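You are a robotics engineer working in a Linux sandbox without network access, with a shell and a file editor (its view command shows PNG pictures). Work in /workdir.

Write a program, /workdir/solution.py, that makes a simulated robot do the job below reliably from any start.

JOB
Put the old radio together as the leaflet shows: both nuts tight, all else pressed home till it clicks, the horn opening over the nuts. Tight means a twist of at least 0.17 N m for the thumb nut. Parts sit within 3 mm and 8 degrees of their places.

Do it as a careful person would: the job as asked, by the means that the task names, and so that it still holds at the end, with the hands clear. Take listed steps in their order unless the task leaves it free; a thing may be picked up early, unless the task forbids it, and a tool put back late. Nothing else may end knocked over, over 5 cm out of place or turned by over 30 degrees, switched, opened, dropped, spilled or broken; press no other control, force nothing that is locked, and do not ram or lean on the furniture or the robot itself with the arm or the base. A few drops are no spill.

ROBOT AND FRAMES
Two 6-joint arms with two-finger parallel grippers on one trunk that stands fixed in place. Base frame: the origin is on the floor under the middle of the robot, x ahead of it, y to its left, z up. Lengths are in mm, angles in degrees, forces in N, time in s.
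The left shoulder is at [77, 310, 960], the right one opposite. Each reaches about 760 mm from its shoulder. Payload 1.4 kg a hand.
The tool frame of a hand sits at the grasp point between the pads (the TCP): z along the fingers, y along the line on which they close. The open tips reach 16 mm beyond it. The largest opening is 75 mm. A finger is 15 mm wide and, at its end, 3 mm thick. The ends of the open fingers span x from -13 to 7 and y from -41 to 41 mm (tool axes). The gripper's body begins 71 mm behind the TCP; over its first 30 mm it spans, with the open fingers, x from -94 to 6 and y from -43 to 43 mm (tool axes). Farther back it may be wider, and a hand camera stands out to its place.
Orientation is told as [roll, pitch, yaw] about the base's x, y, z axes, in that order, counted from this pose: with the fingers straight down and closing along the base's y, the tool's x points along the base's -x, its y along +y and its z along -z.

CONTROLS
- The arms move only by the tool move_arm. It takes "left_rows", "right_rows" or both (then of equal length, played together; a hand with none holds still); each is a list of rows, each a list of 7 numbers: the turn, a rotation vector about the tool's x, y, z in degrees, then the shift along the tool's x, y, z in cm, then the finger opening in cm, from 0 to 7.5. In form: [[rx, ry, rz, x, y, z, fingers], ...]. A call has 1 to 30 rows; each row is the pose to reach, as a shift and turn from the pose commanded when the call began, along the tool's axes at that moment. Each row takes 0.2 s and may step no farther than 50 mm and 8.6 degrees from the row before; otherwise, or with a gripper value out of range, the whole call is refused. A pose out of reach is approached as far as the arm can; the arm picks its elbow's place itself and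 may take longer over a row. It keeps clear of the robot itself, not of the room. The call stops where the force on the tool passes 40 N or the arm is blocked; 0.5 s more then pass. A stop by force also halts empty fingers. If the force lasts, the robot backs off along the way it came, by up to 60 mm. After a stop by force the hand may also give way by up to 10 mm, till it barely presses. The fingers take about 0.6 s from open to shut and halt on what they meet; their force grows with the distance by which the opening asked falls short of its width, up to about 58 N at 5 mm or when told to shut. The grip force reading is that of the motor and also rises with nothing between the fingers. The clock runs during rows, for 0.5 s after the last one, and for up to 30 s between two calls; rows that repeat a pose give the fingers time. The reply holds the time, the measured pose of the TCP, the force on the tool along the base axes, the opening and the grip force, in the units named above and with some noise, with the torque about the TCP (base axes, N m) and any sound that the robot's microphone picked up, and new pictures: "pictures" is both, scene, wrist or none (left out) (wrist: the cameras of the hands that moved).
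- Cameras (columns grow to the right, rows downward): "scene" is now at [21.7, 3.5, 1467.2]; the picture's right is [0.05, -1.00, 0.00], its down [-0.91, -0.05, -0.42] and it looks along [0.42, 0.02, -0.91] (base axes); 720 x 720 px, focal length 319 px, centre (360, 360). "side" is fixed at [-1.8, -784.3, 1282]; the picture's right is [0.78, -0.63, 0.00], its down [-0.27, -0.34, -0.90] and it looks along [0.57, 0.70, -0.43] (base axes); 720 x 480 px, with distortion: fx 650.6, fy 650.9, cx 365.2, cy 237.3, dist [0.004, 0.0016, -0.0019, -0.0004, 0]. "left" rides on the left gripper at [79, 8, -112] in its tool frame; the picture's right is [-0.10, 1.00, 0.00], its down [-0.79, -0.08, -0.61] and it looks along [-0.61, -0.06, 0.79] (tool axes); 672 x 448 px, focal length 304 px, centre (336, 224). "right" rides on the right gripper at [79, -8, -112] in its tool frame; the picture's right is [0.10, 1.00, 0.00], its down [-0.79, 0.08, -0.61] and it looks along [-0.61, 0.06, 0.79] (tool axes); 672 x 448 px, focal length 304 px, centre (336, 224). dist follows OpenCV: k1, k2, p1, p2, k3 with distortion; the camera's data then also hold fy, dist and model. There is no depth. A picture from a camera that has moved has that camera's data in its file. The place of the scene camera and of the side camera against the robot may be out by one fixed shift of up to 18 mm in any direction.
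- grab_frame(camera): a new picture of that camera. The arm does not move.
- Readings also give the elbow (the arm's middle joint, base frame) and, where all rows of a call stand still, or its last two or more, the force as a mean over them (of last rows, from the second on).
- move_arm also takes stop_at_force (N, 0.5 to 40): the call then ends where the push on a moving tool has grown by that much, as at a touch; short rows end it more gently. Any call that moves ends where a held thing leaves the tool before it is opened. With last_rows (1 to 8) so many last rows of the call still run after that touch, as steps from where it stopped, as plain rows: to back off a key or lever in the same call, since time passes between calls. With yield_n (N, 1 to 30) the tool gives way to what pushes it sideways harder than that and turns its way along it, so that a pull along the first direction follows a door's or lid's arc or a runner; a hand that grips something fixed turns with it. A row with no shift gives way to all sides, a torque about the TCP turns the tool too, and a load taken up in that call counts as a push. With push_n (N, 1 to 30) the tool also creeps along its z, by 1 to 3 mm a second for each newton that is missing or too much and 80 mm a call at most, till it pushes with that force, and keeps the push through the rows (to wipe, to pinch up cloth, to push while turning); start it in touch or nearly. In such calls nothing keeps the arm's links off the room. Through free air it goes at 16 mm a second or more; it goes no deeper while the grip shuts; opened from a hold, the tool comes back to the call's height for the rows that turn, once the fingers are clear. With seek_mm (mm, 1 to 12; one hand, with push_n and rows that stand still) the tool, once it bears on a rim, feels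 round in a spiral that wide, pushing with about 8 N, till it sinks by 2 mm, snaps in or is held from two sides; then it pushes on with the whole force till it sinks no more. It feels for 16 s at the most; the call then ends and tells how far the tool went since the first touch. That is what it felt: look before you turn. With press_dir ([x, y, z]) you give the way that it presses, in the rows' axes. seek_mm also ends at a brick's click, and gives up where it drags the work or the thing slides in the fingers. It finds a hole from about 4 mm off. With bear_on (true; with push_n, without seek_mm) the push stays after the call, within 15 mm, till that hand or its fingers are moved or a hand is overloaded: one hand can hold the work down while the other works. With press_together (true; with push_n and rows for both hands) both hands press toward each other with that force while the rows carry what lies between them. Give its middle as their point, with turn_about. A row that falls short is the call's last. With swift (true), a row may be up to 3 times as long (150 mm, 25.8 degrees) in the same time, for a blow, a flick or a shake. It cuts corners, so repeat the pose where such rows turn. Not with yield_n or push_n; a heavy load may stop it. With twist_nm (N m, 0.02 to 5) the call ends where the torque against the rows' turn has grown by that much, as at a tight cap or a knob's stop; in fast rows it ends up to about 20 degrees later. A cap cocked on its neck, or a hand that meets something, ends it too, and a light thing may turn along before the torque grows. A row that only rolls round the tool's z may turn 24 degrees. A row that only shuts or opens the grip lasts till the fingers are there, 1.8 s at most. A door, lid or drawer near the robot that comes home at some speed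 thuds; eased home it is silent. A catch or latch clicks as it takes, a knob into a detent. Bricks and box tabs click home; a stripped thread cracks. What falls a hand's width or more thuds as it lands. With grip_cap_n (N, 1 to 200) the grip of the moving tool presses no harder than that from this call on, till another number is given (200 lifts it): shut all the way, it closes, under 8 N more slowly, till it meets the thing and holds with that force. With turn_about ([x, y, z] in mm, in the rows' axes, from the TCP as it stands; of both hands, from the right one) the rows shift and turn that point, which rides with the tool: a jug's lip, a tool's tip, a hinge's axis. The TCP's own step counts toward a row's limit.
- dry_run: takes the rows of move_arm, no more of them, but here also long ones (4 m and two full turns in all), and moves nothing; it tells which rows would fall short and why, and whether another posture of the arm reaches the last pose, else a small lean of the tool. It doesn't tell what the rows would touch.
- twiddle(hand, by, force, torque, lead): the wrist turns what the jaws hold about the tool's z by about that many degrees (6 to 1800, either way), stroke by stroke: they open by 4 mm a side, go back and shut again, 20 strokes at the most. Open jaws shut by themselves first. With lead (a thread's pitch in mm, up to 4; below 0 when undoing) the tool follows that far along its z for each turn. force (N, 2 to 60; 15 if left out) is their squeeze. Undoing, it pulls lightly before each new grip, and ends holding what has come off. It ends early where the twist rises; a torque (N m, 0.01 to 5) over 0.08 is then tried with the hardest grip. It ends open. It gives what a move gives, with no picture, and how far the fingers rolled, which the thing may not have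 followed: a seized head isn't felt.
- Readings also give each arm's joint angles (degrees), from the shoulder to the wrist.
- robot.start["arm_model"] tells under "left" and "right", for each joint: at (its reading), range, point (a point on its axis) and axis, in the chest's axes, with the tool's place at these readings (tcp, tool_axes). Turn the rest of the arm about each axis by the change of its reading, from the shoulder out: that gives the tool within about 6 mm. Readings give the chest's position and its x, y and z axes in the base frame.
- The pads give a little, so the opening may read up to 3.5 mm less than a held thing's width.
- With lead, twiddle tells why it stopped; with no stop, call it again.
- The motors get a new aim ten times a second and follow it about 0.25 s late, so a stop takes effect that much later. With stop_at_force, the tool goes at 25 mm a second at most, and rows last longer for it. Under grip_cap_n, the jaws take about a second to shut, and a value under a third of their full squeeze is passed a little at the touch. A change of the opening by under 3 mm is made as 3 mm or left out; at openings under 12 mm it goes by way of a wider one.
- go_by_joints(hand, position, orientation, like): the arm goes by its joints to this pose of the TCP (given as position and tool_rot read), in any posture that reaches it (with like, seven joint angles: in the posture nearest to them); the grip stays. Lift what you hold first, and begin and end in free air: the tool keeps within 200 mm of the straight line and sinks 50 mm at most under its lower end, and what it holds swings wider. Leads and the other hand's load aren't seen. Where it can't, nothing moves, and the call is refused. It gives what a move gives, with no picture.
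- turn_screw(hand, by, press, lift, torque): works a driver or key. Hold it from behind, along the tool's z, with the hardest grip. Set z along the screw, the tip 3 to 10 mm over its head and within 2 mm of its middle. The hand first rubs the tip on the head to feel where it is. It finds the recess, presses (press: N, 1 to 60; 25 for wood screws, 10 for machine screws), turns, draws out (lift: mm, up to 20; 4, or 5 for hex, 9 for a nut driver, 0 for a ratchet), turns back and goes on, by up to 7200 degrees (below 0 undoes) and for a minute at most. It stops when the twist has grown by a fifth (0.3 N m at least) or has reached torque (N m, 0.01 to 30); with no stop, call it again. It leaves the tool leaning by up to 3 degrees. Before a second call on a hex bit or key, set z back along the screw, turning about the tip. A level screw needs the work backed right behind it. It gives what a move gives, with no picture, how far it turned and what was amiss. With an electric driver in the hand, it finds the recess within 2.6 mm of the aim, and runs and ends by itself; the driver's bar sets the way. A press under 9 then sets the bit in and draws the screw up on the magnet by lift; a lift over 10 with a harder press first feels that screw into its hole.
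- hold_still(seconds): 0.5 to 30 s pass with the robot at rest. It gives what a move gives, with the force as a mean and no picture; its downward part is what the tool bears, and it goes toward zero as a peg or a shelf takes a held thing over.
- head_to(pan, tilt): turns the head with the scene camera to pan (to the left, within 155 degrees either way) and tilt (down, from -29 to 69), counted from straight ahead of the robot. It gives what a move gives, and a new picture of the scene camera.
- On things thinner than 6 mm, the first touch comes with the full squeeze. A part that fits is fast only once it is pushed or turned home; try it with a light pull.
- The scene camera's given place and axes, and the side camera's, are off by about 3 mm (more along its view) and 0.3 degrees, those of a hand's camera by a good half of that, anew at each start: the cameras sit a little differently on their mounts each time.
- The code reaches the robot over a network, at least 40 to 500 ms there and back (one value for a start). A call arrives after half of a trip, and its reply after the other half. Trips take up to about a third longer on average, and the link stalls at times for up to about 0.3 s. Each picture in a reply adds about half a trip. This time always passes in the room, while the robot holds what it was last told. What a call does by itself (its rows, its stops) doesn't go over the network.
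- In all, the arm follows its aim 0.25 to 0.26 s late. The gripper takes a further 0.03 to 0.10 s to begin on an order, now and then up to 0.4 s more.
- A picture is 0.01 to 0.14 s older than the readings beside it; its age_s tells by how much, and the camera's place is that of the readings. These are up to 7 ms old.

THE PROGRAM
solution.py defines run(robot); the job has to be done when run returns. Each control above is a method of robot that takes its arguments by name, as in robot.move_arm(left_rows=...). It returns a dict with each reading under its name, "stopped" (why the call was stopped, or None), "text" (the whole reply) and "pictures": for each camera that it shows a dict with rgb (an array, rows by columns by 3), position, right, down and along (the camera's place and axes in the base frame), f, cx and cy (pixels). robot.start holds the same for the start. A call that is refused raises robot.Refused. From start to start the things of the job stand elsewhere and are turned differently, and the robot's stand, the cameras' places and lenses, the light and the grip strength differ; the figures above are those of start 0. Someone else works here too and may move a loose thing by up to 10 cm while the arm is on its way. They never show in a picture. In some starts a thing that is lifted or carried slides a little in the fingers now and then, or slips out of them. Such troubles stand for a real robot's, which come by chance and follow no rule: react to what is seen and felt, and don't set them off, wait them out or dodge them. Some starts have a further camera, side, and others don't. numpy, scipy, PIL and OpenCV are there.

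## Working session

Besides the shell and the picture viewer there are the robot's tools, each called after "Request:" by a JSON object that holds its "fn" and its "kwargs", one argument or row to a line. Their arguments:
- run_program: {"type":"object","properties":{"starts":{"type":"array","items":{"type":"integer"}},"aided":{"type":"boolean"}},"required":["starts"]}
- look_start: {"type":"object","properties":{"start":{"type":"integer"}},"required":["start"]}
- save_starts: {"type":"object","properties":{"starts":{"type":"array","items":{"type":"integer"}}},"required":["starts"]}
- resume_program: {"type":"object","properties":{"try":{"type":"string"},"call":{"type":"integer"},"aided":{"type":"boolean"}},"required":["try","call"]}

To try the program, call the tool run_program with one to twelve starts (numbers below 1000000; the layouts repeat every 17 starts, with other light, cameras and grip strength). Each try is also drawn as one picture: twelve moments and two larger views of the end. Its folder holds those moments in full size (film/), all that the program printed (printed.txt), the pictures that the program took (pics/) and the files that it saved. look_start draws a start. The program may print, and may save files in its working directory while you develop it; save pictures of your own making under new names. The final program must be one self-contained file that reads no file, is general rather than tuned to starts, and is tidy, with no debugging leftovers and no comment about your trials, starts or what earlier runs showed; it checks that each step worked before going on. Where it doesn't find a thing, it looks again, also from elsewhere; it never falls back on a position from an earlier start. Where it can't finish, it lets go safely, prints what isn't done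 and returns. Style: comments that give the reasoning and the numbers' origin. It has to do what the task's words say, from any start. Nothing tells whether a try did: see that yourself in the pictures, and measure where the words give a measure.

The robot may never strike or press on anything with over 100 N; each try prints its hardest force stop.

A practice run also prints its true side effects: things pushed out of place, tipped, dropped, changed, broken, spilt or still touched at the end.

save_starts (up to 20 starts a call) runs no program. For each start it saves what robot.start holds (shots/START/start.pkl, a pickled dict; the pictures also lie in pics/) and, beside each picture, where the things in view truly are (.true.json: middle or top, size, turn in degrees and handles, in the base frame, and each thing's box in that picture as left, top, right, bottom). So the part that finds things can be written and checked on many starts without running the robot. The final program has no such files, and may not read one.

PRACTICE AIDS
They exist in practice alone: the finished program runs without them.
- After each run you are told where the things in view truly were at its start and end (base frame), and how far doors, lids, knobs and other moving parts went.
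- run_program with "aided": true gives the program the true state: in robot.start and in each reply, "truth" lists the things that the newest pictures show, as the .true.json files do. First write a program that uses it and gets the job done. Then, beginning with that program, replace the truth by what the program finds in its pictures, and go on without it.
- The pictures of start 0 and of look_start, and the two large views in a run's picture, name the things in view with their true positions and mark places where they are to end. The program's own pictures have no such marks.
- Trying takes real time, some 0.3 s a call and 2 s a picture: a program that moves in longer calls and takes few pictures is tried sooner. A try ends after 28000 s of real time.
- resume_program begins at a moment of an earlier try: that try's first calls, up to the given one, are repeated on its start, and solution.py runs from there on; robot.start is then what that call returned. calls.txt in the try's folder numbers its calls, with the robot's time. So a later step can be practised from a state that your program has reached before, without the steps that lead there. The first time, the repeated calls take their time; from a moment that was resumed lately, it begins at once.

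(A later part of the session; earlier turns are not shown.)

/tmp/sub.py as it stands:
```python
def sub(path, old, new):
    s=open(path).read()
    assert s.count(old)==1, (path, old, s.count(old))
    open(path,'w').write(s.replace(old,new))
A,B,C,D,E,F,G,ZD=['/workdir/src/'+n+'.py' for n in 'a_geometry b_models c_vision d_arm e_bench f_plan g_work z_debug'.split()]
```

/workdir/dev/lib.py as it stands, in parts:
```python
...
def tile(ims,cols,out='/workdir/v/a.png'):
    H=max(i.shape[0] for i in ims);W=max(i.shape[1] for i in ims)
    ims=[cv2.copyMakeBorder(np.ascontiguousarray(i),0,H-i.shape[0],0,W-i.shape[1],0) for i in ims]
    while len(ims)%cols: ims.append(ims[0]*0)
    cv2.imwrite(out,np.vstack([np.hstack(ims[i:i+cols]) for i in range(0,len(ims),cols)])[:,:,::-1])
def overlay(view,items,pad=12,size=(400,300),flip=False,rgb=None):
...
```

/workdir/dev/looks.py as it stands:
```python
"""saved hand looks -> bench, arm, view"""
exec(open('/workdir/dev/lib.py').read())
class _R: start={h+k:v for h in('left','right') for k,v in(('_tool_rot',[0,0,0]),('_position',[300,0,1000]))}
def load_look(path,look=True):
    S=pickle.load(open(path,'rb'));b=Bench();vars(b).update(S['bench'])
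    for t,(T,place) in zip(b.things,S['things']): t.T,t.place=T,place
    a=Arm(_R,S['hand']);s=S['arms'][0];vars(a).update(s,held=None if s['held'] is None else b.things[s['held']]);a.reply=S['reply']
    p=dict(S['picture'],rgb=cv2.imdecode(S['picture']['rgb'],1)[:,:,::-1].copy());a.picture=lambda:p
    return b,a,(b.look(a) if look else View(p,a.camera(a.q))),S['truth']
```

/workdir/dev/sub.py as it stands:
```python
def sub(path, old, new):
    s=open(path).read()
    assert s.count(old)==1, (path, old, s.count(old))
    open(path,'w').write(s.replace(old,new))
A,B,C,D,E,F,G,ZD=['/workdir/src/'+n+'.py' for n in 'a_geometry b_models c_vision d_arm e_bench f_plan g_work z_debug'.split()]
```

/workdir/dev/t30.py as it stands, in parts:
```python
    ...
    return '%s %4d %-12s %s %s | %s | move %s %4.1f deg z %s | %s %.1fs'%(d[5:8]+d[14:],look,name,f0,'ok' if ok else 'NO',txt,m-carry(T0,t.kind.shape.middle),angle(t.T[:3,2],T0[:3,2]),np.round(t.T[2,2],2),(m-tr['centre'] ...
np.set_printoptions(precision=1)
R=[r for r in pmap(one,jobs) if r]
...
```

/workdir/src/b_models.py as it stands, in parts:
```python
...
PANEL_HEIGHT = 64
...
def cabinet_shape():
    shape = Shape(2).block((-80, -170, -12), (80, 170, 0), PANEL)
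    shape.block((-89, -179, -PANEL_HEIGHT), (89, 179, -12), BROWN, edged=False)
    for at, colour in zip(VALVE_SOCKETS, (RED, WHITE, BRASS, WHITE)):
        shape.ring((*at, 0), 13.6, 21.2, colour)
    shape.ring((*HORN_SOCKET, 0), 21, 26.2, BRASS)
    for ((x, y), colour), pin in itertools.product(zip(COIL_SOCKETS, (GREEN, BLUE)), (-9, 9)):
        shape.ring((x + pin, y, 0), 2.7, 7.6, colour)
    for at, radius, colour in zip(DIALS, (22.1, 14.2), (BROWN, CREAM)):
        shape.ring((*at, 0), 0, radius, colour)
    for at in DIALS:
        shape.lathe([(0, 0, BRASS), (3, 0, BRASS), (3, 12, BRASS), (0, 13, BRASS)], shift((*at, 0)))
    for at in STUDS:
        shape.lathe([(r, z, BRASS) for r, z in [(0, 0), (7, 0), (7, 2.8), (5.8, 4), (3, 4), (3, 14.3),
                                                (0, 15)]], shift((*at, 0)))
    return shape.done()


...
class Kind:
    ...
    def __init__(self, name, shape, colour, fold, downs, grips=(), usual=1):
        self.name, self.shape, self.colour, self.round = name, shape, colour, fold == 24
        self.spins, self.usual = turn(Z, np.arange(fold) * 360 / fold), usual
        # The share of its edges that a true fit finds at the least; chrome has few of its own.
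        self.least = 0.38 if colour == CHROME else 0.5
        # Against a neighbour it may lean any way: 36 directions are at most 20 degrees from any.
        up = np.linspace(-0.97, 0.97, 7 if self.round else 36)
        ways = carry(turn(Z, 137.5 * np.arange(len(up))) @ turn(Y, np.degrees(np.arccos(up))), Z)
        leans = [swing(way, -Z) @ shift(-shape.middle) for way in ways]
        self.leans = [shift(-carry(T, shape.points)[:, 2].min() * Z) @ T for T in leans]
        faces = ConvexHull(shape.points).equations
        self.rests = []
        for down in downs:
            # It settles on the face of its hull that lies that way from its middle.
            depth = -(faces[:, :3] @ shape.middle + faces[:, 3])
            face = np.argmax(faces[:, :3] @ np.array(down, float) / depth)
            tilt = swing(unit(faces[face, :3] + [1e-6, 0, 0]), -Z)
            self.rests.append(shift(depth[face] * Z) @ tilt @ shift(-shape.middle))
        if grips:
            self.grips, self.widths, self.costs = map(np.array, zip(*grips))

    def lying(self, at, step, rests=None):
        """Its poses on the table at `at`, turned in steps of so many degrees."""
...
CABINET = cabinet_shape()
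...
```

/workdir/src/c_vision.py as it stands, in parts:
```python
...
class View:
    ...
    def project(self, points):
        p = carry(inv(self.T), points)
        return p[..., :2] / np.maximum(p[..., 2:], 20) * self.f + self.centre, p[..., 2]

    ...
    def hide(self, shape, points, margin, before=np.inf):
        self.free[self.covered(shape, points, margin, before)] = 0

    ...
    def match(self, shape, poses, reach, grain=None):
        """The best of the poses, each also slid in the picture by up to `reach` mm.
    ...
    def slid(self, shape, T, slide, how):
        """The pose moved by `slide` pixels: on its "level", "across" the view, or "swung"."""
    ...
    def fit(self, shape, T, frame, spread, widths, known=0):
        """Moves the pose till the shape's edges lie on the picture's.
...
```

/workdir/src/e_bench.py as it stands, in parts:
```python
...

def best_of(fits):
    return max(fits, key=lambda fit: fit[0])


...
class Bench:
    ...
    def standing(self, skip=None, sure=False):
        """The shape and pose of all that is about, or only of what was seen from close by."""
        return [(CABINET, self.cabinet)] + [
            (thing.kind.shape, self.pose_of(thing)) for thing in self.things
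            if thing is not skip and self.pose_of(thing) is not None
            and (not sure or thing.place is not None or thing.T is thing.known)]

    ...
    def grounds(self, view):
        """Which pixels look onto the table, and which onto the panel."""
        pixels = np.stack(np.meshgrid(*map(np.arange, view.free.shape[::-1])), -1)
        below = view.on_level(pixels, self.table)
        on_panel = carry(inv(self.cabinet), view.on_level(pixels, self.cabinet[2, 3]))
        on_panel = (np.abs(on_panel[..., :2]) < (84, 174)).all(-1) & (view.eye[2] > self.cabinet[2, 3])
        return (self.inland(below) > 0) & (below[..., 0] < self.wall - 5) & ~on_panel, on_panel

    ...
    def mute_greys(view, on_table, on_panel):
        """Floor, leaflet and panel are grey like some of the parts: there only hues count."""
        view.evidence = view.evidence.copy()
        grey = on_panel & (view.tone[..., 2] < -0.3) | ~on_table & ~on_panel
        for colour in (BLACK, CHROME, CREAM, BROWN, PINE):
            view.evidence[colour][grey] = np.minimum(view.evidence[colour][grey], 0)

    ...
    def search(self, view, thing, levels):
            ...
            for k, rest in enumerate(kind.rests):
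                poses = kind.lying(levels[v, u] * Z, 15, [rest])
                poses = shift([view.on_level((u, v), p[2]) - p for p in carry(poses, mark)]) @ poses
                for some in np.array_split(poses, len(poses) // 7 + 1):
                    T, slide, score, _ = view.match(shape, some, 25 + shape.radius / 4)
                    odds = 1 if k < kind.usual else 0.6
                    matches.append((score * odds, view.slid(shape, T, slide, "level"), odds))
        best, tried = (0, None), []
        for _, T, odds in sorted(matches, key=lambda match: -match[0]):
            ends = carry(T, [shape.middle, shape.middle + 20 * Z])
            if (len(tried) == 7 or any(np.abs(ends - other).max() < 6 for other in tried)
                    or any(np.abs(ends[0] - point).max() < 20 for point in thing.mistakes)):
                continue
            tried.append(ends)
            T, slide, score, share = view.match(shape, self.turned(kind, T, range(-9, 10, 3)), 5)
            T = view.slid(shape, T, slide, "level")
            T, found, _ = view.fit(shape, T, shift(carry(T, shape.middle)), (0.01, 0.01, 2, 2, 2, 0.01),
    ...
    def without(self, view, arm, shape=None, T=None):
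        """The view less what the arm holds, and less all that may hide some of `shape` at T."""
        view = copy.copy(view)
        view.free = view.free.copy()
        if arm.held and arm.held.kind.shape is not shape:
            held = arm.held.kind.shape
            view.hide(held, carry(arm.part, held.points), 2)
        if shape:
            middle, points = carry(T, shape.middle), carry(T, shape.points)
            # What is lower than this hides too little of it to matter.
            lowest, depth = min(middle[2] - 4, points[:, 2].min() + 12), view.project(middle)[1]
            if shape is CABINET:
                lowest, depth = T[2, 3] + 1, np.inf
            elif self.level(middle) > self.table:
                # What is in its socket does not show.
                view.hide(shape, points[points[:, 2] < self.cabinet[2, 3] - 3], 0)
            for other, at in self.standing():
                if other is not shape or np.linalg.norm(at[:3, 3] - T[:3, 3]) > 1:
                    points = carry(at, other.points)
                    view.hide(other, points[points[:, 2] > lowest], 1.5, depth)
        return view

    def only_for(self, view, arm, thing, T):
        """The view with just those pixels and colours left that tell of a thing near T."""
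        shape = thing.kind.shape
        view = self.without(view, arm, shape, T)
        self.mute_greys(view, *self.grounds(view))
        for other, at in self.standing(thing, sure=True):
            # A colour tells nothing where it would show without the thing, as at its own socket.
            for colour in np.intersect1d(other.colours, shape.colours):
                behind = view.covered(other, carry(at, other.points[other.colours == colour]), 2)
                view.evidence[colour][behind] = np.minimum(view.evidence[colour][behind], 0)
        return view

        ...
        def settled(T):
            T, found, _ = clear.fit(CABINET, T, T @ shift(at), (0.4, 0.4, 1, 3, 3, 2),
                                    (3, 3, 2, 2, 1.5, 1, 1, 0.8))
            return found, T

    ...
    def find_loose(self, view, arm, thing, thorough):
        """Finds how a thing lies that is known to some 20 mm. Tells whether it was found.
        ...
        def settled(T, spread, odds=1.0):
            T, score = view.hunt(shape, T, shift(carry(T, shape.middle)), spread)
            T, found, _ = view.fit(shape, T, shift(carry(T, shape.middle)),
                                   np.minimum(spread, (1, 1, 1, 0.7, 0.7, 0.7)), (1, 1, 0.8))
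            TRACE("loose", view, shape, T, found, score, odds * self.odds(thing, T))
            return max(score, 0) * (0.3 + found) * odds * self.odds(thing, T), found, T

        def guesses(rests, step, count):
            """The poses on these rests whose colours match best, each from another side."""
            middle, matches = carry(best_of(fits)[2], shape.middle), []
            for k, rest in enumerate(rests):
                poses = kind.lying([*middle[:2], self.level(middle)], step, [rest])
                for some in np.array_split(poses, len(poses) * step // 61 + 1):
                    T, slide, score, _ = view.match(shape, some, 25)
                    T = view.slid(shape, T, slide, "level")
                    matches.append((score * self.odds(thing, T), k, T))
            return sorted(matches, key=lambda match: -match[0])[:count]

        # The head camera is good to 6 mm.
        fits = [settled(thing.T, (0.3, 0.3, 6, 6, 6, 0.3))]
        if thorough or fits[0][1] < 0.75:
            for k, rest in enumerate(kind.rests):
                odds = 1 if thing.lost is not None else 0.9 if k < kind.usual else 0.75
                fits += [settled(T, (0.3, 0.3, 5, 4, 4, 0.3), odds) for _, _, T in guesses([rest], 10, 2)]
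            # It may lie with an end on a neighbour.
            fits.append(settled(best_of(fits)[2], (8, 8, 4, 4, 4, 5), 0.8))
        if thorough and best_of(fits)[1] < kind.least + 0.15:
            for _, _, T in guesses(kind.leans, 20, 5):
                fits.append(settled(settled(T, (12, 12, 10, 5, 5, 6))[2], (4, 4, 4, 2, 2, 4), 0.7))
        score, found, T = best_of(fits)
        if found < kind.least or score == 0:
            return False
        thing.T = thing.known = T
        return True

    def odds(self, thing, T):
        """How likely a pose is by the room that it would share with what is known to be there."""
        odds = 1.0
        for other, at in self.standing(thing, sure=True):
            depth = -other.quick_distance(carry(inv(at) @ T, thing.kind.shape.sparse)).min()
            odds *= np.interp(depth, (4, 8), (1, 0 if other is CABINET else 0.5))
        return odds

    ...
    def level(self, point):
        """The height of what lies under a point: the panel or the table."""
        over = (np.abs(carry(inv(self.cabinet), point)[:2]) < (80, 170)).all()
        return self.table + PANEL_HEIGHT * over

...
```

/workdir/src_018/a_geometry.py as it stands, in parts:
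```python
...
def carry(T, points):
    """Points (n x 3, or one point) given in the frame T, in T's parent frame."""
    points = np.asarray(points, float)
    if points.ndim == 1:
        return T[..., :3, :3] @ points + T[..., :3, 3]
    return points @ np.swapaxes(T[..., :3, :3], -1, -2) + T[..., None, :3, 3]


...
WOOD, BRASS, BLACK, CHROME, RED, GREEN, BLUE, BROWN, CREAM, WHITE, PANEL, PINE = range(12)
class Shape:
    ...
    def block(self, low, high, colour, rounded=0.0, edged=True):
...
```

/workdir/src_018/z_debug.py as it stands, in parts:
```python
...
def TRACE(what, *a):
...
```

View /workdir/v/a.png

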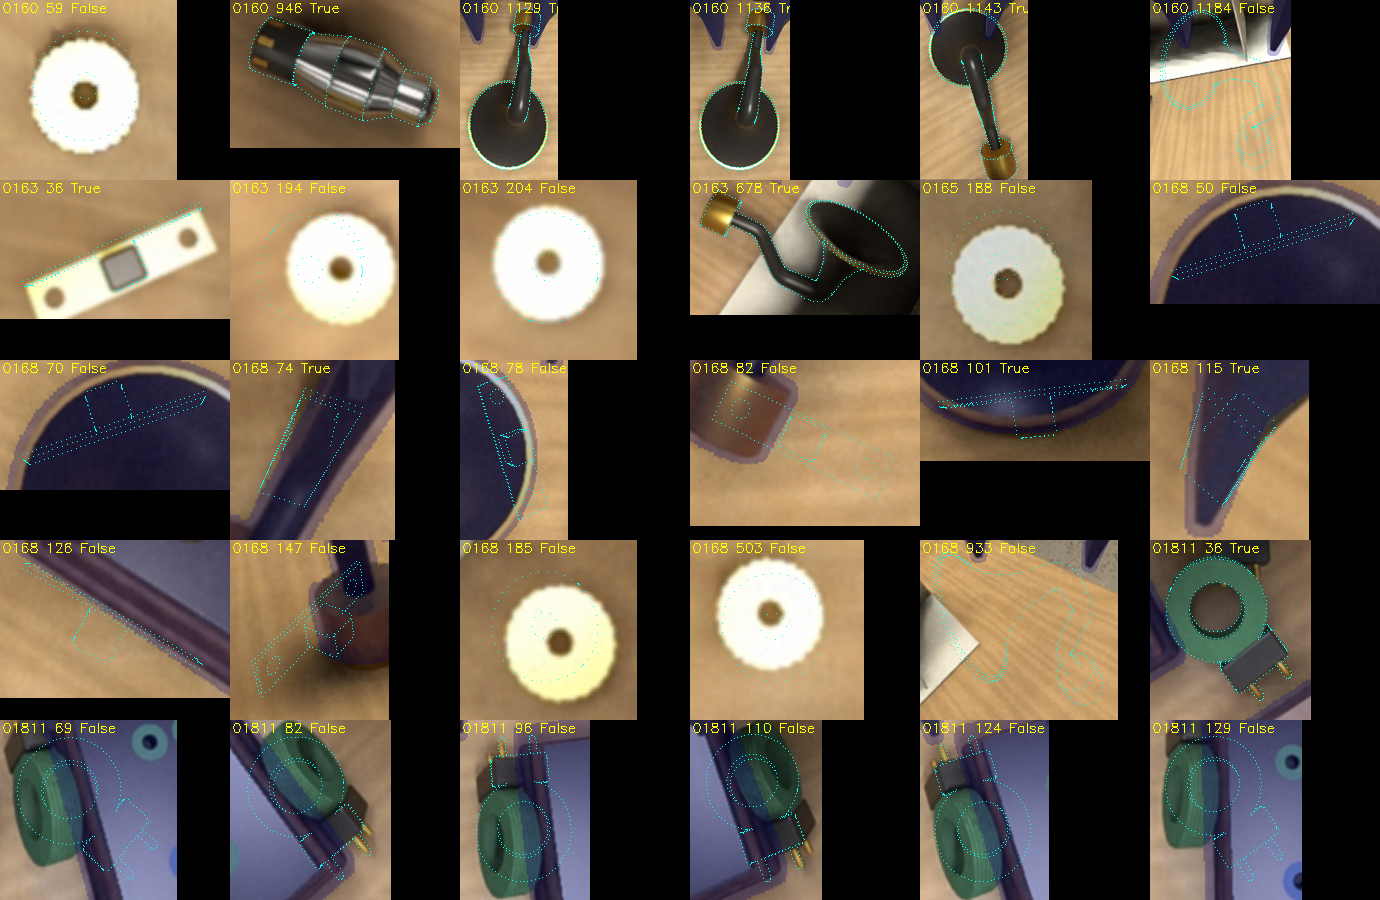

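```bash
cd /workdir && cat > /tmp/t.py <<'EOF'
exec(open('/workdir/dev/looks.py').read())
ims=[]
for d,k in (('018_start11',132),('018_start11',38),('016_start0',1131),('018_start11',82)):
    b,a,v,tr=load_look('runs/%s/looks/%04d.pkl'%(d,k))
    im=np.clip(v.rgb*1.5,0,255).astype(np.uint8);im=cv2.resize(im,None,fx=1,fy=1)
    for (hx,hy,z),c in (((80,170,0),(0,255,255)),((89,179,-12),(255,0,255)),((89,179,-52),(255,255,0)),((89,179,-64),(0,255,0))):
        P=np.array([(-hx,-hy,z),(hx,-hy,z),(hx,hy,z),(-hx,hy,z),(-hx,-hy,z)],float)
        P=np.vstack([np.linspace(p,q,60) for p,q in zip(P,P[1:])]);uv,dep=v.project(carry(b.cabinet,P))
        for (x,y),dd in zip(np.round(uv).astype(int),dep):
            if dd>30 and 0<=x<672 and 0<=y<448: im[y,x]=c
    ims.append(im[::-1,::-1])
tile(ims,2)
EOF
python /tmp/t.py
```

```text
(no output)
```

View /workdir/v/a.png

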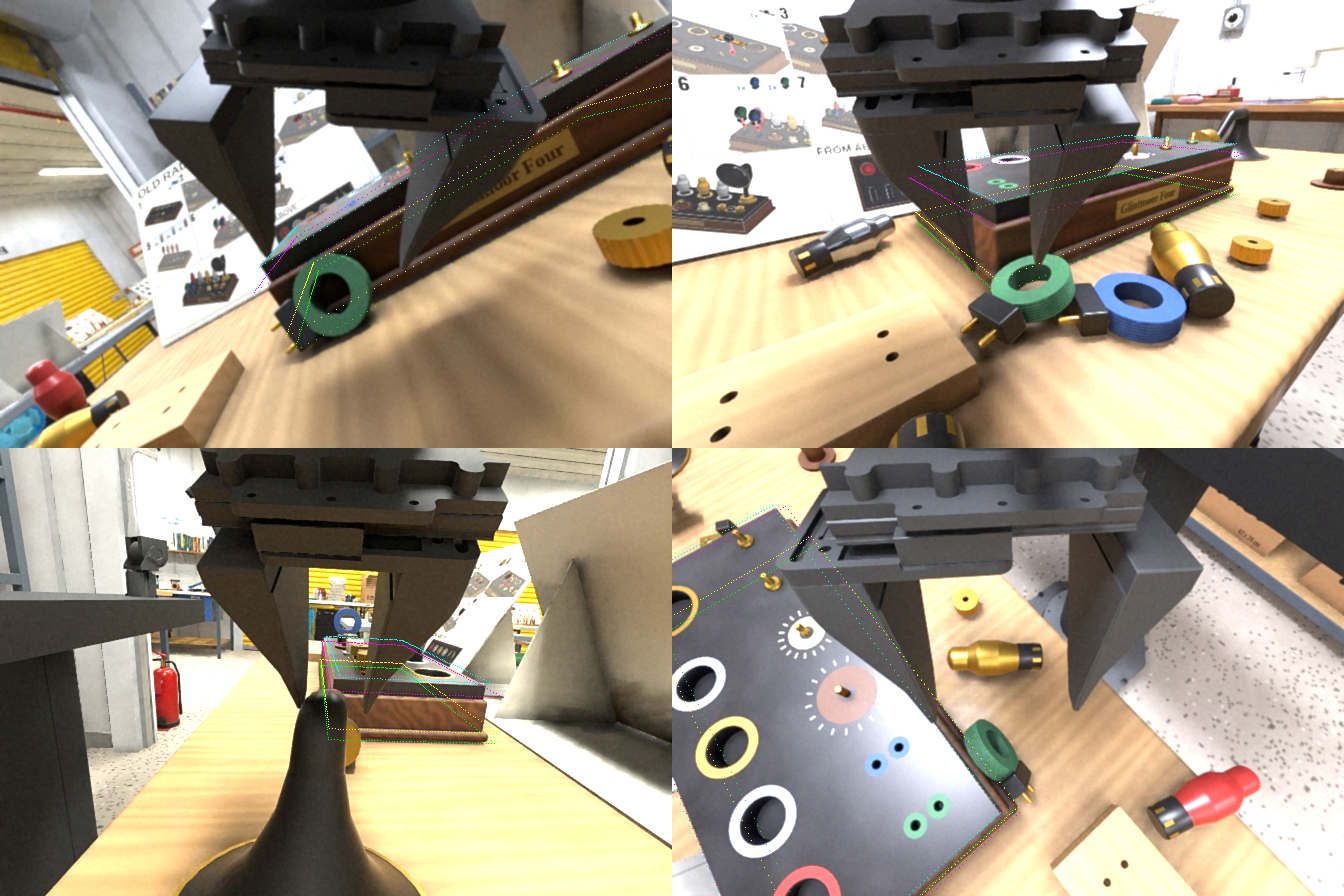

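```bash
cd /workdir && python - <<'EOF'
exec(open('/workdir/dev/sub.py').read())
sub(B,"    shape.block((-89, -179, -PANEL_HEIGHT), (89, 179, -12), BROWN, edged=False)\n",
"    shape.block((-84, -174, -54), (84, 174, -12), BROWN, edged=False)\n    shape.block((-89, -179, -PANEL_HEIGHT), (89, 179, -54), BROWN, edged=False)\n")
sub(E,'''        self.mute_greys(view, *self.grounds(view))
        for other, at in self.standing(thing, sure=True):
''','''        self.mute_greys(view, *self.grounds(view))
        # Brass that faces the camera squarely glares white.
        glare = view.tone[..., 2] > 0.25
        view.evidence[BRASS][glare] = np.maximum(view.evidence[BRASS][glare], 0)
        for other, at in self.standing(thing, sure=True):
''')
sub(E,'''            TRACE("loose", view, shape, T, found, score, odds * self.odds(thing, T))
            return max(score, 0) * (0.3 + found) * odds * self.odds(thing, T), found, T
''','''            # What would be mostly hidden can be imagined anywhere.
            shown = view.at(view.free, view.project(carry(T, shape.sparse))[0]).mean()
            odds *= self.odds(thing, T) * np.interp(shown, (0.3, 0.6), (0, 1))
            TRACE("loose", view, shape, T, found, score, odds)
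            return max(score, 0) * (0.3 + found) * odds, found, T
''')
EOF
sed -i 's/^np.set_printoptions(precision=1)/np.set_printoptions(precision=1)\nif os.environ.get("ONLY"): jobs=[j for j in jobs if re.search(os.environ["ONLY"],"%s %s"%j[:2])]/' dev/t30.py
time ONLY="nut|link|11 green" python dev/t30.py loose
```

```text
31
0168   50 link          NO | n18 0.00/0 | move [0. 0. 0.]  0.0 deg z -0.13 | (array([  24.5, -157. ,  -50.1]), 97) 5.1s
0168   61 link          NO | n8 0.92/0 | move [0. 0. 0.]  0.0 deg z 1.0 | (array([  -2.9, -301.3,  -49.2]), 97) 3.0s
0168   70 link          NO | n18 0.00/0 | move [0. 0. 0.]  0.0 deg z -0.13 | (array([  25.2, -161.4,  -50.1]), 97) 5.0s
0168   74 link          NO | n18 0.41/15 | move [0. 0. 0.]  0.0 deg z 1.0 | (array([  -0.7, -298.1,  -45.3]), 97) 4.5s
0168   78 link          NO | n18 0.00/0 | move [0. 0. 0.]  0.0 deg z 1.0 | (array([ 107.7, -182.5,  -49.2]), 97) 5.0s
0168   82 link          NO | n18 0.36/-21 | move [0. 0. 0.]  0.0 deg z 1.0 | (array([  10.9, -330.6,  -49.2]), 97) 4.2s
0168  101 link          NO | n18 0.17/0 | move [0. 0. 0.]  0.0 deg z 1.0 | (array([  88.7, -158.8,  -49.2]), 97) 4.3s
0168  115 link          NO | n18 0.00/-49 | move [0. 0. 0.]  0.0 deg z -0.08 | (array([ 101.8, -194.1,  -55.3]), 97) 2.2s
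0168  126 link          ok | n18 0.53/0 *0.83/0 | move [-5.8 16.9  5.7] 84.5 deg z 0.97 | (array([-32. , -65.1, -44.4]), 97) 2.6s
0168  147 link          ok | n18 0.25/0 *0.59/3 | move [-36.5   0.9  12.3] 96.2 deg z -0.28 | (array([ -54.8, -360.8,  -37.7]), 97) 3.8s
01811   36 green coil    ok | n6 0.64/138 *0.87/273 | move [-21.2  16.    3.9] 122.4 deg z 0.17 | (array([3.3, 6.8, 4.4]), 79) 1.3s
01811   69 green coil    NO | n16 0.29/22 | move [0. 0. 0.]  0.0 deg z -0.02 | (array([ 22.6, -13.7,  -7.4]), 78) 3.4s
01811   82 green coil    NO | n16 0.22/69 | move [0. 0. 0.]  0.0 deg z -0.02 | (array([13.8,  9.5, -7.6]), 78) 4.1s
01811   96 green coil    NO | n16 0.31/90 | move [0. 0. 0.]  0.0 deg z -0.02 | (array([13.1,  9.2, -8. ]), 78) 3.7s
01811  110 green coil    NO | n16 0.24/87 | move [0. 0. 0.]  0.0 deg z -0.02 | (array([13.6,  7.9, -8. ]), 78) 3.6s
01811  124 green coil    NO | n16 0.43/101 | move [0. 0. 0.]  0.0 deg z -0.02 | (array([12.9,  8.6, -7.9]), 78) 3.6s
01811  129 green coil    NO | n16 0.37/19 | move [0. 0. 0.]  0.0 deg z -0.02 | (array([ 22.3, -13.7,  -7.4]), 78) 3.9s
real	0m48.450s
user	1m25.647s
sys	0m1.208s
```

View /workdir/v/a.png

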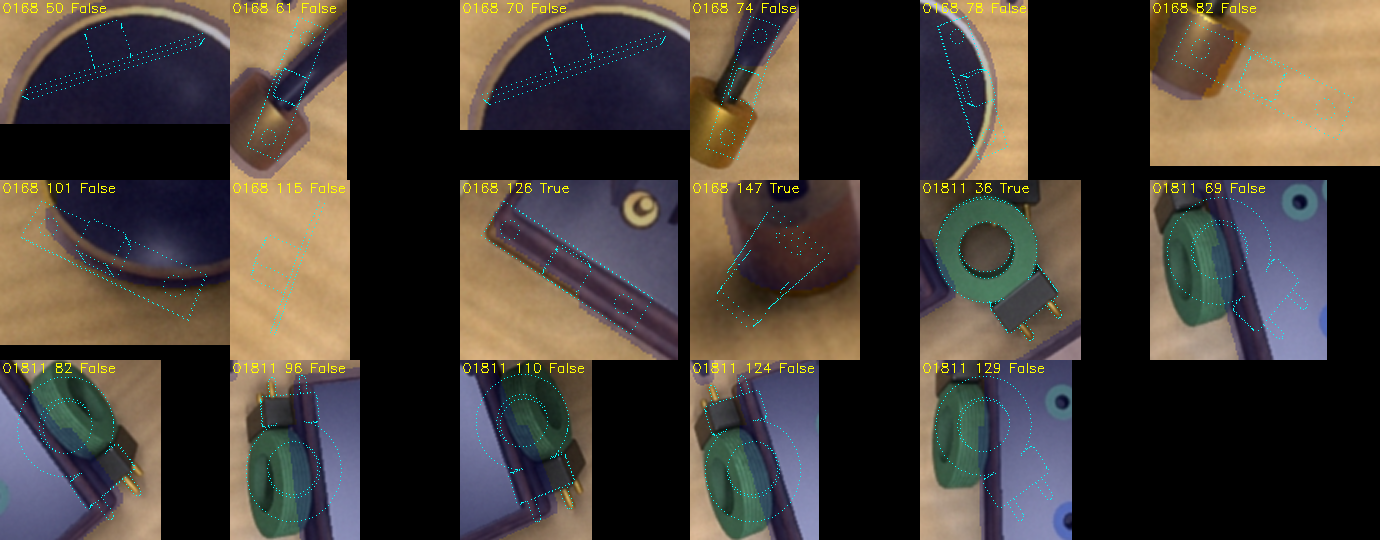

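```bash
cd /workdir && cat > /tmp/t.py <<'EOF'
exec(open('/workdir/dev/looks.py').read())
ims=[]
for k in (82,124):
    b,a,v,tr=load_look('runs/018_start11/looks/%04d.pkl'%k)
    R=[];TRACE=lambda *x:R.append(x)
    b.find_loose(v,a,b.things[9],True)
    for r in R[5:]:
        im=overlay(r[1],[r[2:4]],size=(170,170),flip=True).copy();cv2.putText(im,'%.2f %d %.2f'%r[4:],(2,12),0,.45,(255,255,0));ims.append(im)
tile(ims,8)
EOF
python /tmp/t.py
```

```text
(no output)
```

View /workdir/v/a.png

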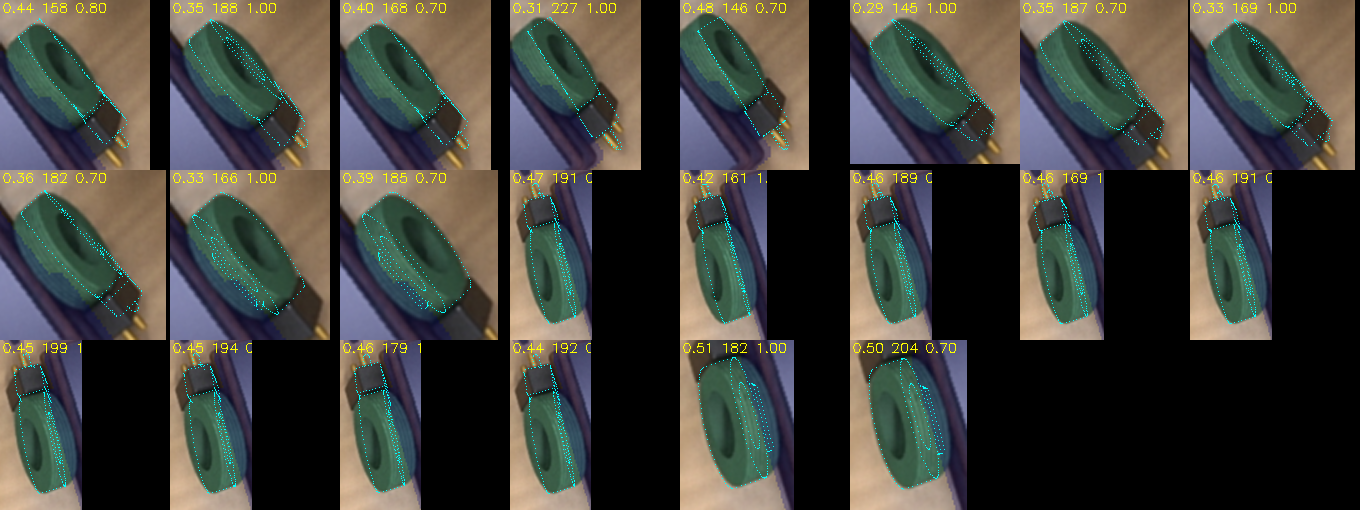

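```bash
cd /workdir && python - <<'EOF'
exec(open('/workdir/dev/sub.py').read())
sub(E,'''                    points = carry(at, other.points)
                    view.hide(other, points[points[:, 2] > lowest], 1.5, depth)
''','''                    points = carry(at, other.points)
                    if other is CABINET:
                        # Its near wall lies behind what leans on it; only the far ones tell.
                        points = points[((points - view.eye) @ at[:3, :3] * other.normals).sum(1) > 0]
                    view.hide(other, points[points[:, 2] > lowest], 1.5, depth)
''')
sub(E,"        if found < kind.least or score == 0:","        if found < kind.least or score < 12:")
EOF
time ONLY="nut|link|11 green" python dev/t30.py loose all | grep -v '^0168.*link.*NO'
```

```text
31
0160   36 link          ok | n8 *0.90/174 | move [-5.   3.2 -0.3]  0.3 deg z 1.0 | (array([2.7, 1.2, 8.4]), 0) 0.9s
0160   59 thumb nut     ok | n6 0.98/19 *1.00/22 | move [ 0.6 -2.5  5.8]  5.1 deg z 1.0 | (array([ 2.9, -1. , 15.1]), 0) 0.6s
0160   65 thumb nut     ok | n6 *0.97/98 | move [-4.3  2.1  0.1]  0.5 deg z 1.0 | (array([3.1, 0.8, 9.4]), 0) 0.8s
0160  654 thumb nut     ok | n6 *0.92/59 | move [-6.1 -1.4  0.3]  0.4 deg z 1.0 | (array([ 1.6, -3.9,  9.7]), 0) 0.7s
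0163   36 link          ok | n8 *0.96/71 | move [-4.8  1.6 -0. ]  0.2 deg z 1.0 | (array([-11.6,   1. ,   4.3]), 0) 1.2s
0163   66 thumb nut     ok | n6 *1.00/32 | move [-0.9  0.8  0.5]  0.1 deg z 1.0 | (array([-12.7,   1.8,   5.5]), 0) 0.7s
0163  194 thumb nut     ok | n6 0.88/22 *1.00/22 | move [-6.5  2.8  2.8]  8.0 deg z 0.99 | (array([-13.1,   1.4,   7.9]), 0) 0.6s
0163  204 thumb nut     ok | n6 0.90/20 *1.00/24 | move [-0.9 -1.4  7.7]  4.1 deg z 1.0 | (array([-13.8,   0.2,  11.9]), 0) 0.5s
0165   36 link          ok | n8 *0.95/60 | move [-5.1 -0.1 -0. ]  0.3 deg z 1.0 | (array([-3. , -4.1,  5.7]), 0) 0.9s
0165   65 thumb nut     ok | n6 *0.97/35 | move [-5.3  0.4  0.5]  0.2 deg z 1.0 | (array([-4.1, -4.7,  7. ]), 0) 0.8s
0165  188 thumb nut     ok | n6 1.00/19 *1.00/24 | move [-1.8  3.1  3.9]  1.0 deg z 1.0 | (array([-5.7, -1.7, 10.8]), 0) 0.6s
0168   37 link          ok | n8 *0.94/156 | move [-4.   0.3  0.2]  0.2 deg z 1.0 | (array([-4.4,  2. , 13.9]), 0) 1.5s
0168  185 thumb nut     ok | n6 *1.00/26 | move [-5.2  0.7  0.4]  0.1 deg z 1.0 | (array([-5.9,  1.9, 14.8]), 0) 1.7s
0168  503 thumb nut     ok | n6 *1.00/20 | move [-0.8  3.   0.5]  0.1 deg z 1.0 | (array([-5.9, -0.7, 14.9]), 0) 0.5s
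01811   36 green coil    ok | n16 0.57/97 *0.58/250 | move [-12.9  -6.5   1. ] 36.2 deg z -0.02 | (array([ 11.6, -15.6,   1.5]), 79) 4.2s
01811   69 green coil    ok | n16 0.23/37 *0.79/220 | move [-20.2  18.8  11.4] 149.1 deg z 0.2 | (array([2.4, 5.1, 4. ]), 78) 3.8s
01811   82 green coil    ok | n6 0.26/122 *0.82/244 | move [-10.5  -3.5  11. ] 13.3 deg z 0.2 | (array([3.3, 6. , 3.4]), 78) 1.3s
01811   96 green coil    ok | n6 0.23/136 *0.80/257 | move [-10.8  -4.6  11.9] 15.6 deg z 0.24 | (array([2.3, 4.7, 3.9]), 78) 1.0s
01811  110 green coil    ok | n16 0.30/130 *0.79/214 | move [-11.   -1.8  11.9] 13.7 deg z 0.21 | (array([2.6, 6.1, 3.9]), 78) 3.9s
01811  124 green coil    ok | n16 0.28/145 *0.80/230 | move [-11.4  -3.1  12. ] 14.0 deg z 0.22 | (array([1.5, 5.6, 4.1]), 78) 3.6s
01811  129 green coil    ok | n16 0.19/43 *0.76/185 | move [-20.   18.6   9.9] 149.4 deg z 0.25 | (array([2.3, 4.9, 2.4]), 78) 3.9s
real	0m48.196s
user	1m22.904s
sys	0m1.146s
```

View /workdir/v/a.png

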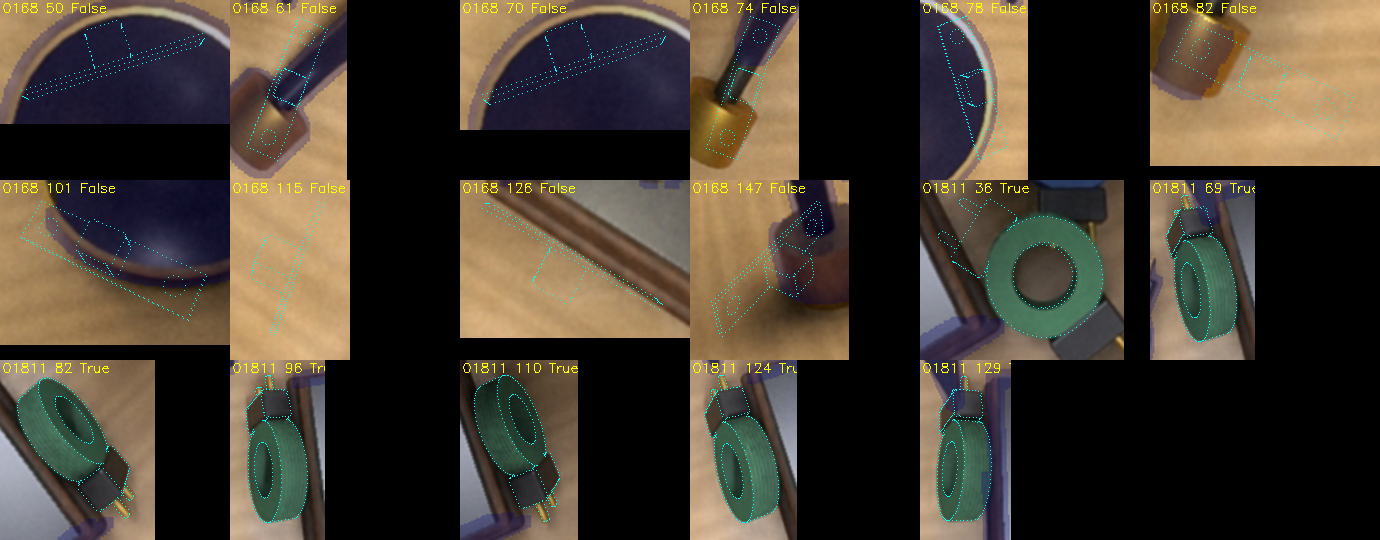

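```bash
cd /workdir && sed -i 's/for k in (82,124)/for k in (36,)/; s/R\[5:\]/R/; s/^    R=\[\];TRACE/    [b.find_loose(v,a,o,False) for o in b.neighbours(b.things[9],45)]\n    R=[];TRACE/' /tmp/t.py && python /tmp/t.py
```

```text
(no output)
```

View /workdir/v/a.png

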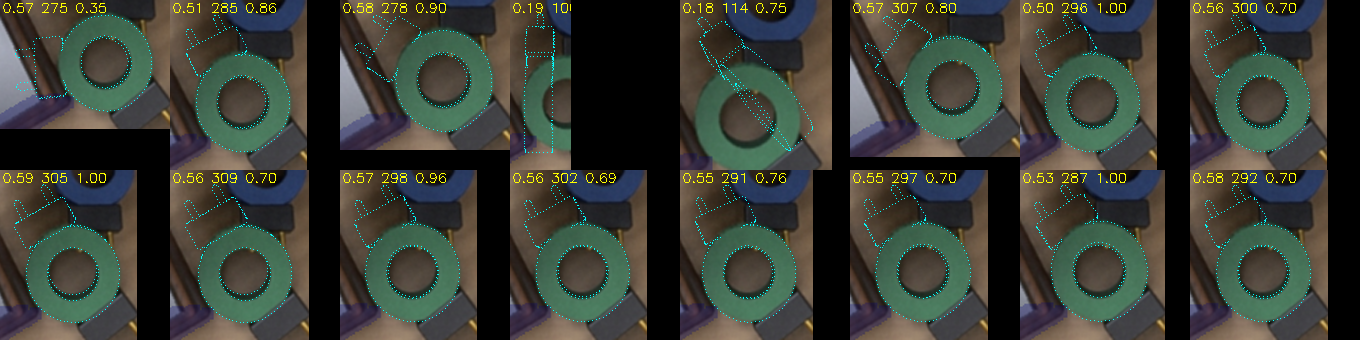

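```bash
cd /workdir && python - <<'EOF'
exec(open('/workdir/dev/sub.py').read())
sub(E,'''        def guesses(rests, step, count):
            """The poses on these rests whose colours match best, each from another side."""
            middle, matches = carry(best_of(fits)[2], shape.middle), []
            for k, rest in enumerate(rests):
                poses = kind.lying([*middle[:2], self.level(middle)], step, [rest])
                for some in np.array_split(poses, len(poses) * step // 61 + 1):
                    T, slide, score, _ = view.match(shape, some, 25)
                    T = view.slid(shape, T, slide, "level")
                    matches.append((score * self.odds(thing, T), k, T))
            return sorted(matches, key=lambda match: -match[0])[:count]

        # The head camera is good to 6 mm.
        fits = [settled(thing.T, (0.3, 0.3, 6, 6, 6, 0.3))]
        if thorough or fits[0][1] < 0.75:
            for k, rest in enumerate(kind.rests):
                odds = 1 if thing.lost is not None else 0.9 if k < kind.usual else 0.75
                fits += [settled(T, (0.3, 0.3, 5, 4, 4, 0.3), odds) for _, _, T in guesses([rest], 10, 2)]
            # It may lie with an end on a neighbour.
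            fits.append(settled(best_of(fits)[2], (8, 8, 4, 4, 4, 5), 0.8))
        if thorough and best_of(fits)[1] < kind.least + 0.15:
            for _, _, T in guesses(kind.leans, 20, 5):
                fits.append(settled(settled(T, (12, 12, 10, 5, 5, 6))[2], (4, 4, 4, 2, 2, 4), 0.7))
        score, found, T = best_of(fits)
''','''        def guesses(rests, step):
            """For each rest and each sixth of a turn the pose whose colours match best."""
            middle, matches = carry(best_of(fits)[2], shape.middle), []
            for rest in rests:
                poses = kind.lying([*middle[:2], self.level(middle)], step, [rest])
                for some in np.array_split(poses, max(len(poses) * step // 60, 1)):
                    T, slide, score, _ = view.match(shape, some, 25)
                    T = view.slid(shape, T, slide, "level")
                    matches.append((score * self.odds(thing, T), T))
            return [T for _, T in ranked(matches)]

        # The head camera is good to 6 mm.
        fits = [settled(thing.T, (0.3, 0.3, 6, 6, 6, 0.3))]
        if thorough or fits[0][1] < 0.75:
            for k, rest in enumerate(kind.rests):
                usual = k < kind.usual or thing.lost is not None
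                for T in guesses([rest], 10)[:6 if usual and thorough else 2]:
                    fits.append(settled(T, (0.3, 0.3, 5, 4, 4, 0.3), 0.9 if usual else 0.75))
        if best_of(fits)[1] < 0.85:
            # It may lie with an end on a neighbour.
            fits += [settled(T, (8, 8, 4, 4, 4, 5), 0.8) for _, _, T in ranked(fits)[:4 if thorough else 1]]
        if thorough and best_of(fits)[1] < kind.least + 0.15:
            for T in guesses(kind.leans, 20)[:12:2]:
                fits.append(settled(settled(T, (12, 12, 10, 5, 5, 6))[2], (4, 4, 4, 2, 2, 4), 0.7))
        score, found, T = best_of(fits)
''')
sub(E,'''def best_of(fits):
    return max(fits, key=lambda fit: fit[0])
''','''def ranked(fits):
    return sorted(fits, key=lambda fit: -fit[0])


def best_of(fits):
    return ranked(fits)[0]
''')
sub(E,"in sorted(matches, key=lambda match: -match[0]):","in ranked(matches):")
sub(B,'''        # The share of its edges that a true fit finds at the least; chrome has few of its own.
        self.least = 0.38 if colour == CHROME else 0.5
''','''        # The share of its edges that a true fit finds at the least. Chrome shows few of its own,
        # and a coil's ring makes up half of them whichever way its base points.
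        self.least = {CHROME: 0.38, GREEN: 0.62, BLUE: 0.62}.get(colour, 0.5)
''')
EOF
time python dev/t30.py loose all > /tmp/o.txt; grep -v '^0168.*link.*NO' /tmp/o.txt | awk '{ if ($0 ~ /NO/ || $0 !~ /\*(0\.[789]|1\.0)/ || $0 ~ /[0-9][0-9]\.[0-9] deg/) print }' | cut -c1-170
```

```text
122
0160  835 cream knob    ok | n9 *0.68/75 | move [-8.   1.6  0. ]  0.3 deg z 1.0 | (array([ 0.2, -0.8,  9.4]), 0) 0.9s
0160  946 silver valve  ok | n12 *0.54/126 | move [ 2.4  1.7 -0.8]  8.2 deg z 0.1 | (array([ 4.3, -1. ,  7.2]), 85) 1.5s
0160  959 silver valve  ok | n24 *0.51/109 | move [-4.4  2.7 -0.3]  1.8 deg z 0.1 | (array([ 4.6, -0.3,  8.2]), 85) 2.4s
0160 1031 silver valve  ok | n12 *0.63/113 | move [ 2.   0.6 -0.5]  0.8 deg z 0.11 | (array([5.4, 0. , 7.8]), 85) 1.4s
0160 1045 silver valve  ok | n12 *0.65/76 | move [ 2.5  3.9 -0.3]  1.0 deg z 1.0 | (array([4.5, 0.9, 9. ]), 0) 1.5s
0160 1129 horn          ok | n27 0.50/647 *0.78/742 | move [ 3.5 10.1 -0.7] 15.0 deg z 0.26 | (array([ 2.5, -5.9,  7.9]), 77) 3.8s
0160 1136 horn          ok | n27 0.41/693 *0.75/760 | move [ 0.7 13.2 -0.4] 14.2 deg z 0.25 | (array([ 2.5, -4. ,  7.8]), 77) 3.6s
0160 1143 horn          ok | n27 0.39/861 *0.77/857 | move [ 1.2 13.5 -1.8] 14.3 deg z 0.27 | (array([ 2.4, -1.2,  6.7]), 77) 3.6s
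0160 1184 horn          NO | n39 0.10/-409 | move [0. 0. 0.]  0.0 deg z 1.0 | (array([744.1, 744.4, 826.9]), 86) 7.4s
0163  551 silver valve  ok | n12 *0.54/153 | move [ 0.5  3.2 -0.8]  2.1 deg z 0.09 | (array([-8.8,  5. ,  3.4]), 85) 1.6s
0163  564 silver valve  ok | n24 *0.52/115 | move [-1.5  3.5 -0.9]  0.2 deg z 0.1 | (array([-9.5,  4.5,  3.4]), 85) 2.5s
0165  850 cream knob    ok | n9 *0.66/74 | move [-6.9  1.4  0.5]  0.1 deg z 1.0 | (array([-3.9, -2.7,  6.9]), 0) 1.1s
0165  923 silver valve  ok | n12 *0.65/134 | move [-4.7  3.  -0.9]  3.6 deg z 0.1 | (array([-7.5, -3.2,  4.8]), 85) 1.4s
0165  936 silver valve  ok | n12 *0.54/137 | move [-0.7  2.2 -0.4]  0.6 deg z 0.1 | (array([-2.7, -1.8,  5.2]), 85) 2.2s
0165  997 silver valve  ok | n12 *0.69/155 | move [-0.1  0.1 -0.8]  1.2 deg z 0.1 | (array([-3.1, -1.5,  4.4]), 85) 1.1s
0165 1011 silver valve  ok | n12 *0.65/147 | move [ 1.5 -2.8 -0.6]  1.1 deg z 0.09 | (array([-3.5, -3.8,  5. ]), 90) 2.5s
0165 1116 horn          ok | n27 *0.67/824 | move [ 0.8 -0.1 -0.7]  0.2 deg z 1.0 | (array([-2.3, -3.1,  5.8]), 0) 4.2s
0165 1139 horn          ok | n27 *0.68/692 | move [ 0.7  2.2 -1. ]  0.6 deg z 1.0 | (array([-2.1, -1.6,  6.7]), 0) 3.6s
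0165 1169 horn          ok | n27 *0.69/782 | move [-5.9  9.2 -0.8]  0.6 deg z 1.0 | (array([-2.9, -3.5,  6.2]), 0) 3.6s
0168   74 link          ok | n24 0.41/15 *0.60/40 | move [-33.4 -20.1   9.8] 102.3 deg z -0.22 | (array([ -34.1, -318.2,  -35.5]), 97) 4.3s
0168  586 cream knob    ok | n21 *0.65/107 | move [-0.3 -0.4 -0.1]  0.0 deg z 1.0 | (array([-5.9,  1.4, 13.9]), 0) 2.6s
0168  643 silver valve  ok | n24 *0.45/82 | move [ 1.   0.2 -0.4]  0.6 deg z 0.12 | (array([-6.8,  1. , 11.7]), 85) 1.9s
0168  708 silver valve  ok | n12 *0.58/141 | move [ 0.3  3.2 -0.6]  3.1 deg z 0.1 | (array([-1.2,  4.3, 13.1]), 85) 1.7s
0168  811 blue coil     ok | n25 *0.69/339 | move [-4.7 -0.5 -0.9]  0.4 deg z -0.02 | (array([-5.6,  0.6, 12.9]), 91) 4.1s
0168  933 horn          NO | n39 0.11/-543 | move [0. 0. 0.]  0.0 deg z 1.0 | (array([126.4, 734.4, 828.9]), 86) 6.3s
0180  154 horn          ok | n27 *0.68/935 | move [-4.3 -4.2 -0.4]  1.0 deg z 0.0 | (array([ 2.8, -7.6,  7.1]), 90) 3.8s
01811   36 green coil    ok | n13 0.57/97 *0.86/286 | move [-21.   15.9   5.1] 122.5 deg z 0.18 | (array([3.4, 6.7, 5.7]), 79) 2.1s
01811   69 green coil    ok | n25 0.23/37 *0.78/218 | move [-20.2  18.8  11.2] 149.2 deg z 0.2 | (array([2.4, 5.1, 3.8]), 78) 4.6s
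01811   82 green coil    ok | n13 0.26/122 *0.82/244 | move [-10.5  -3.5  11. ] 13.3 deg z 0.2 | (array([3.3, 6. , 3.4]), 78) 2.0s
01811   96 green coil    ok | n13 0.23/136 *0.80/257 | move [-10.8  -4.6  11.9] 15.6 deg z 0.24 | (array([2.3, 4.7, 3.9]), 78) 1.9s
01811  110 green coil    ok | n13 0.30/130 *0.79/234 | move [-10.9  -1.8  12.1] 12.7 deg z 0.19 | (array([2.7, 6.1, 4.2]), 78) 1.7s
01811  124 green coil    ok | n25 0.28/145 *0.80/230 | move [-11.4  -3.1  11.7] 13.9 deg z 0.22 | (array([1.5, 5.5, 3.8]), 78) 4.6s
01811  129 green coil    ok | n25 0.19/43 *0.75/186 | move [-20.   18.6   9.9] 149.5 deg z 0.24 | (array([2.3, 4.9, 2.4]), 78) 4.2s
01811  200 horn          ok | n27 *0.69/930 | move [ 3.2 12.9 -1.5]  1.2 deg z 1.0 | (array([ 1.2, -0.1,  8.3]), 0) 4.8s
01815  190 horn          ok | n27 *0.66/802 | move [10.8  3.3 -1.3]  1.5 deg z 1.0 | (array([-0.2, -5.7,  8.5]), 0) 3.6s
0189  106 horn          ok | n27 *0.69/654 | move [-2.3  0.2 -1.3]  0.7 deg z 1.0 | (array([9. , 3.6, 9. ]), 0) 3.7s
real	3m6.179s
user	5m48.019s
sys	0m2.842s
```

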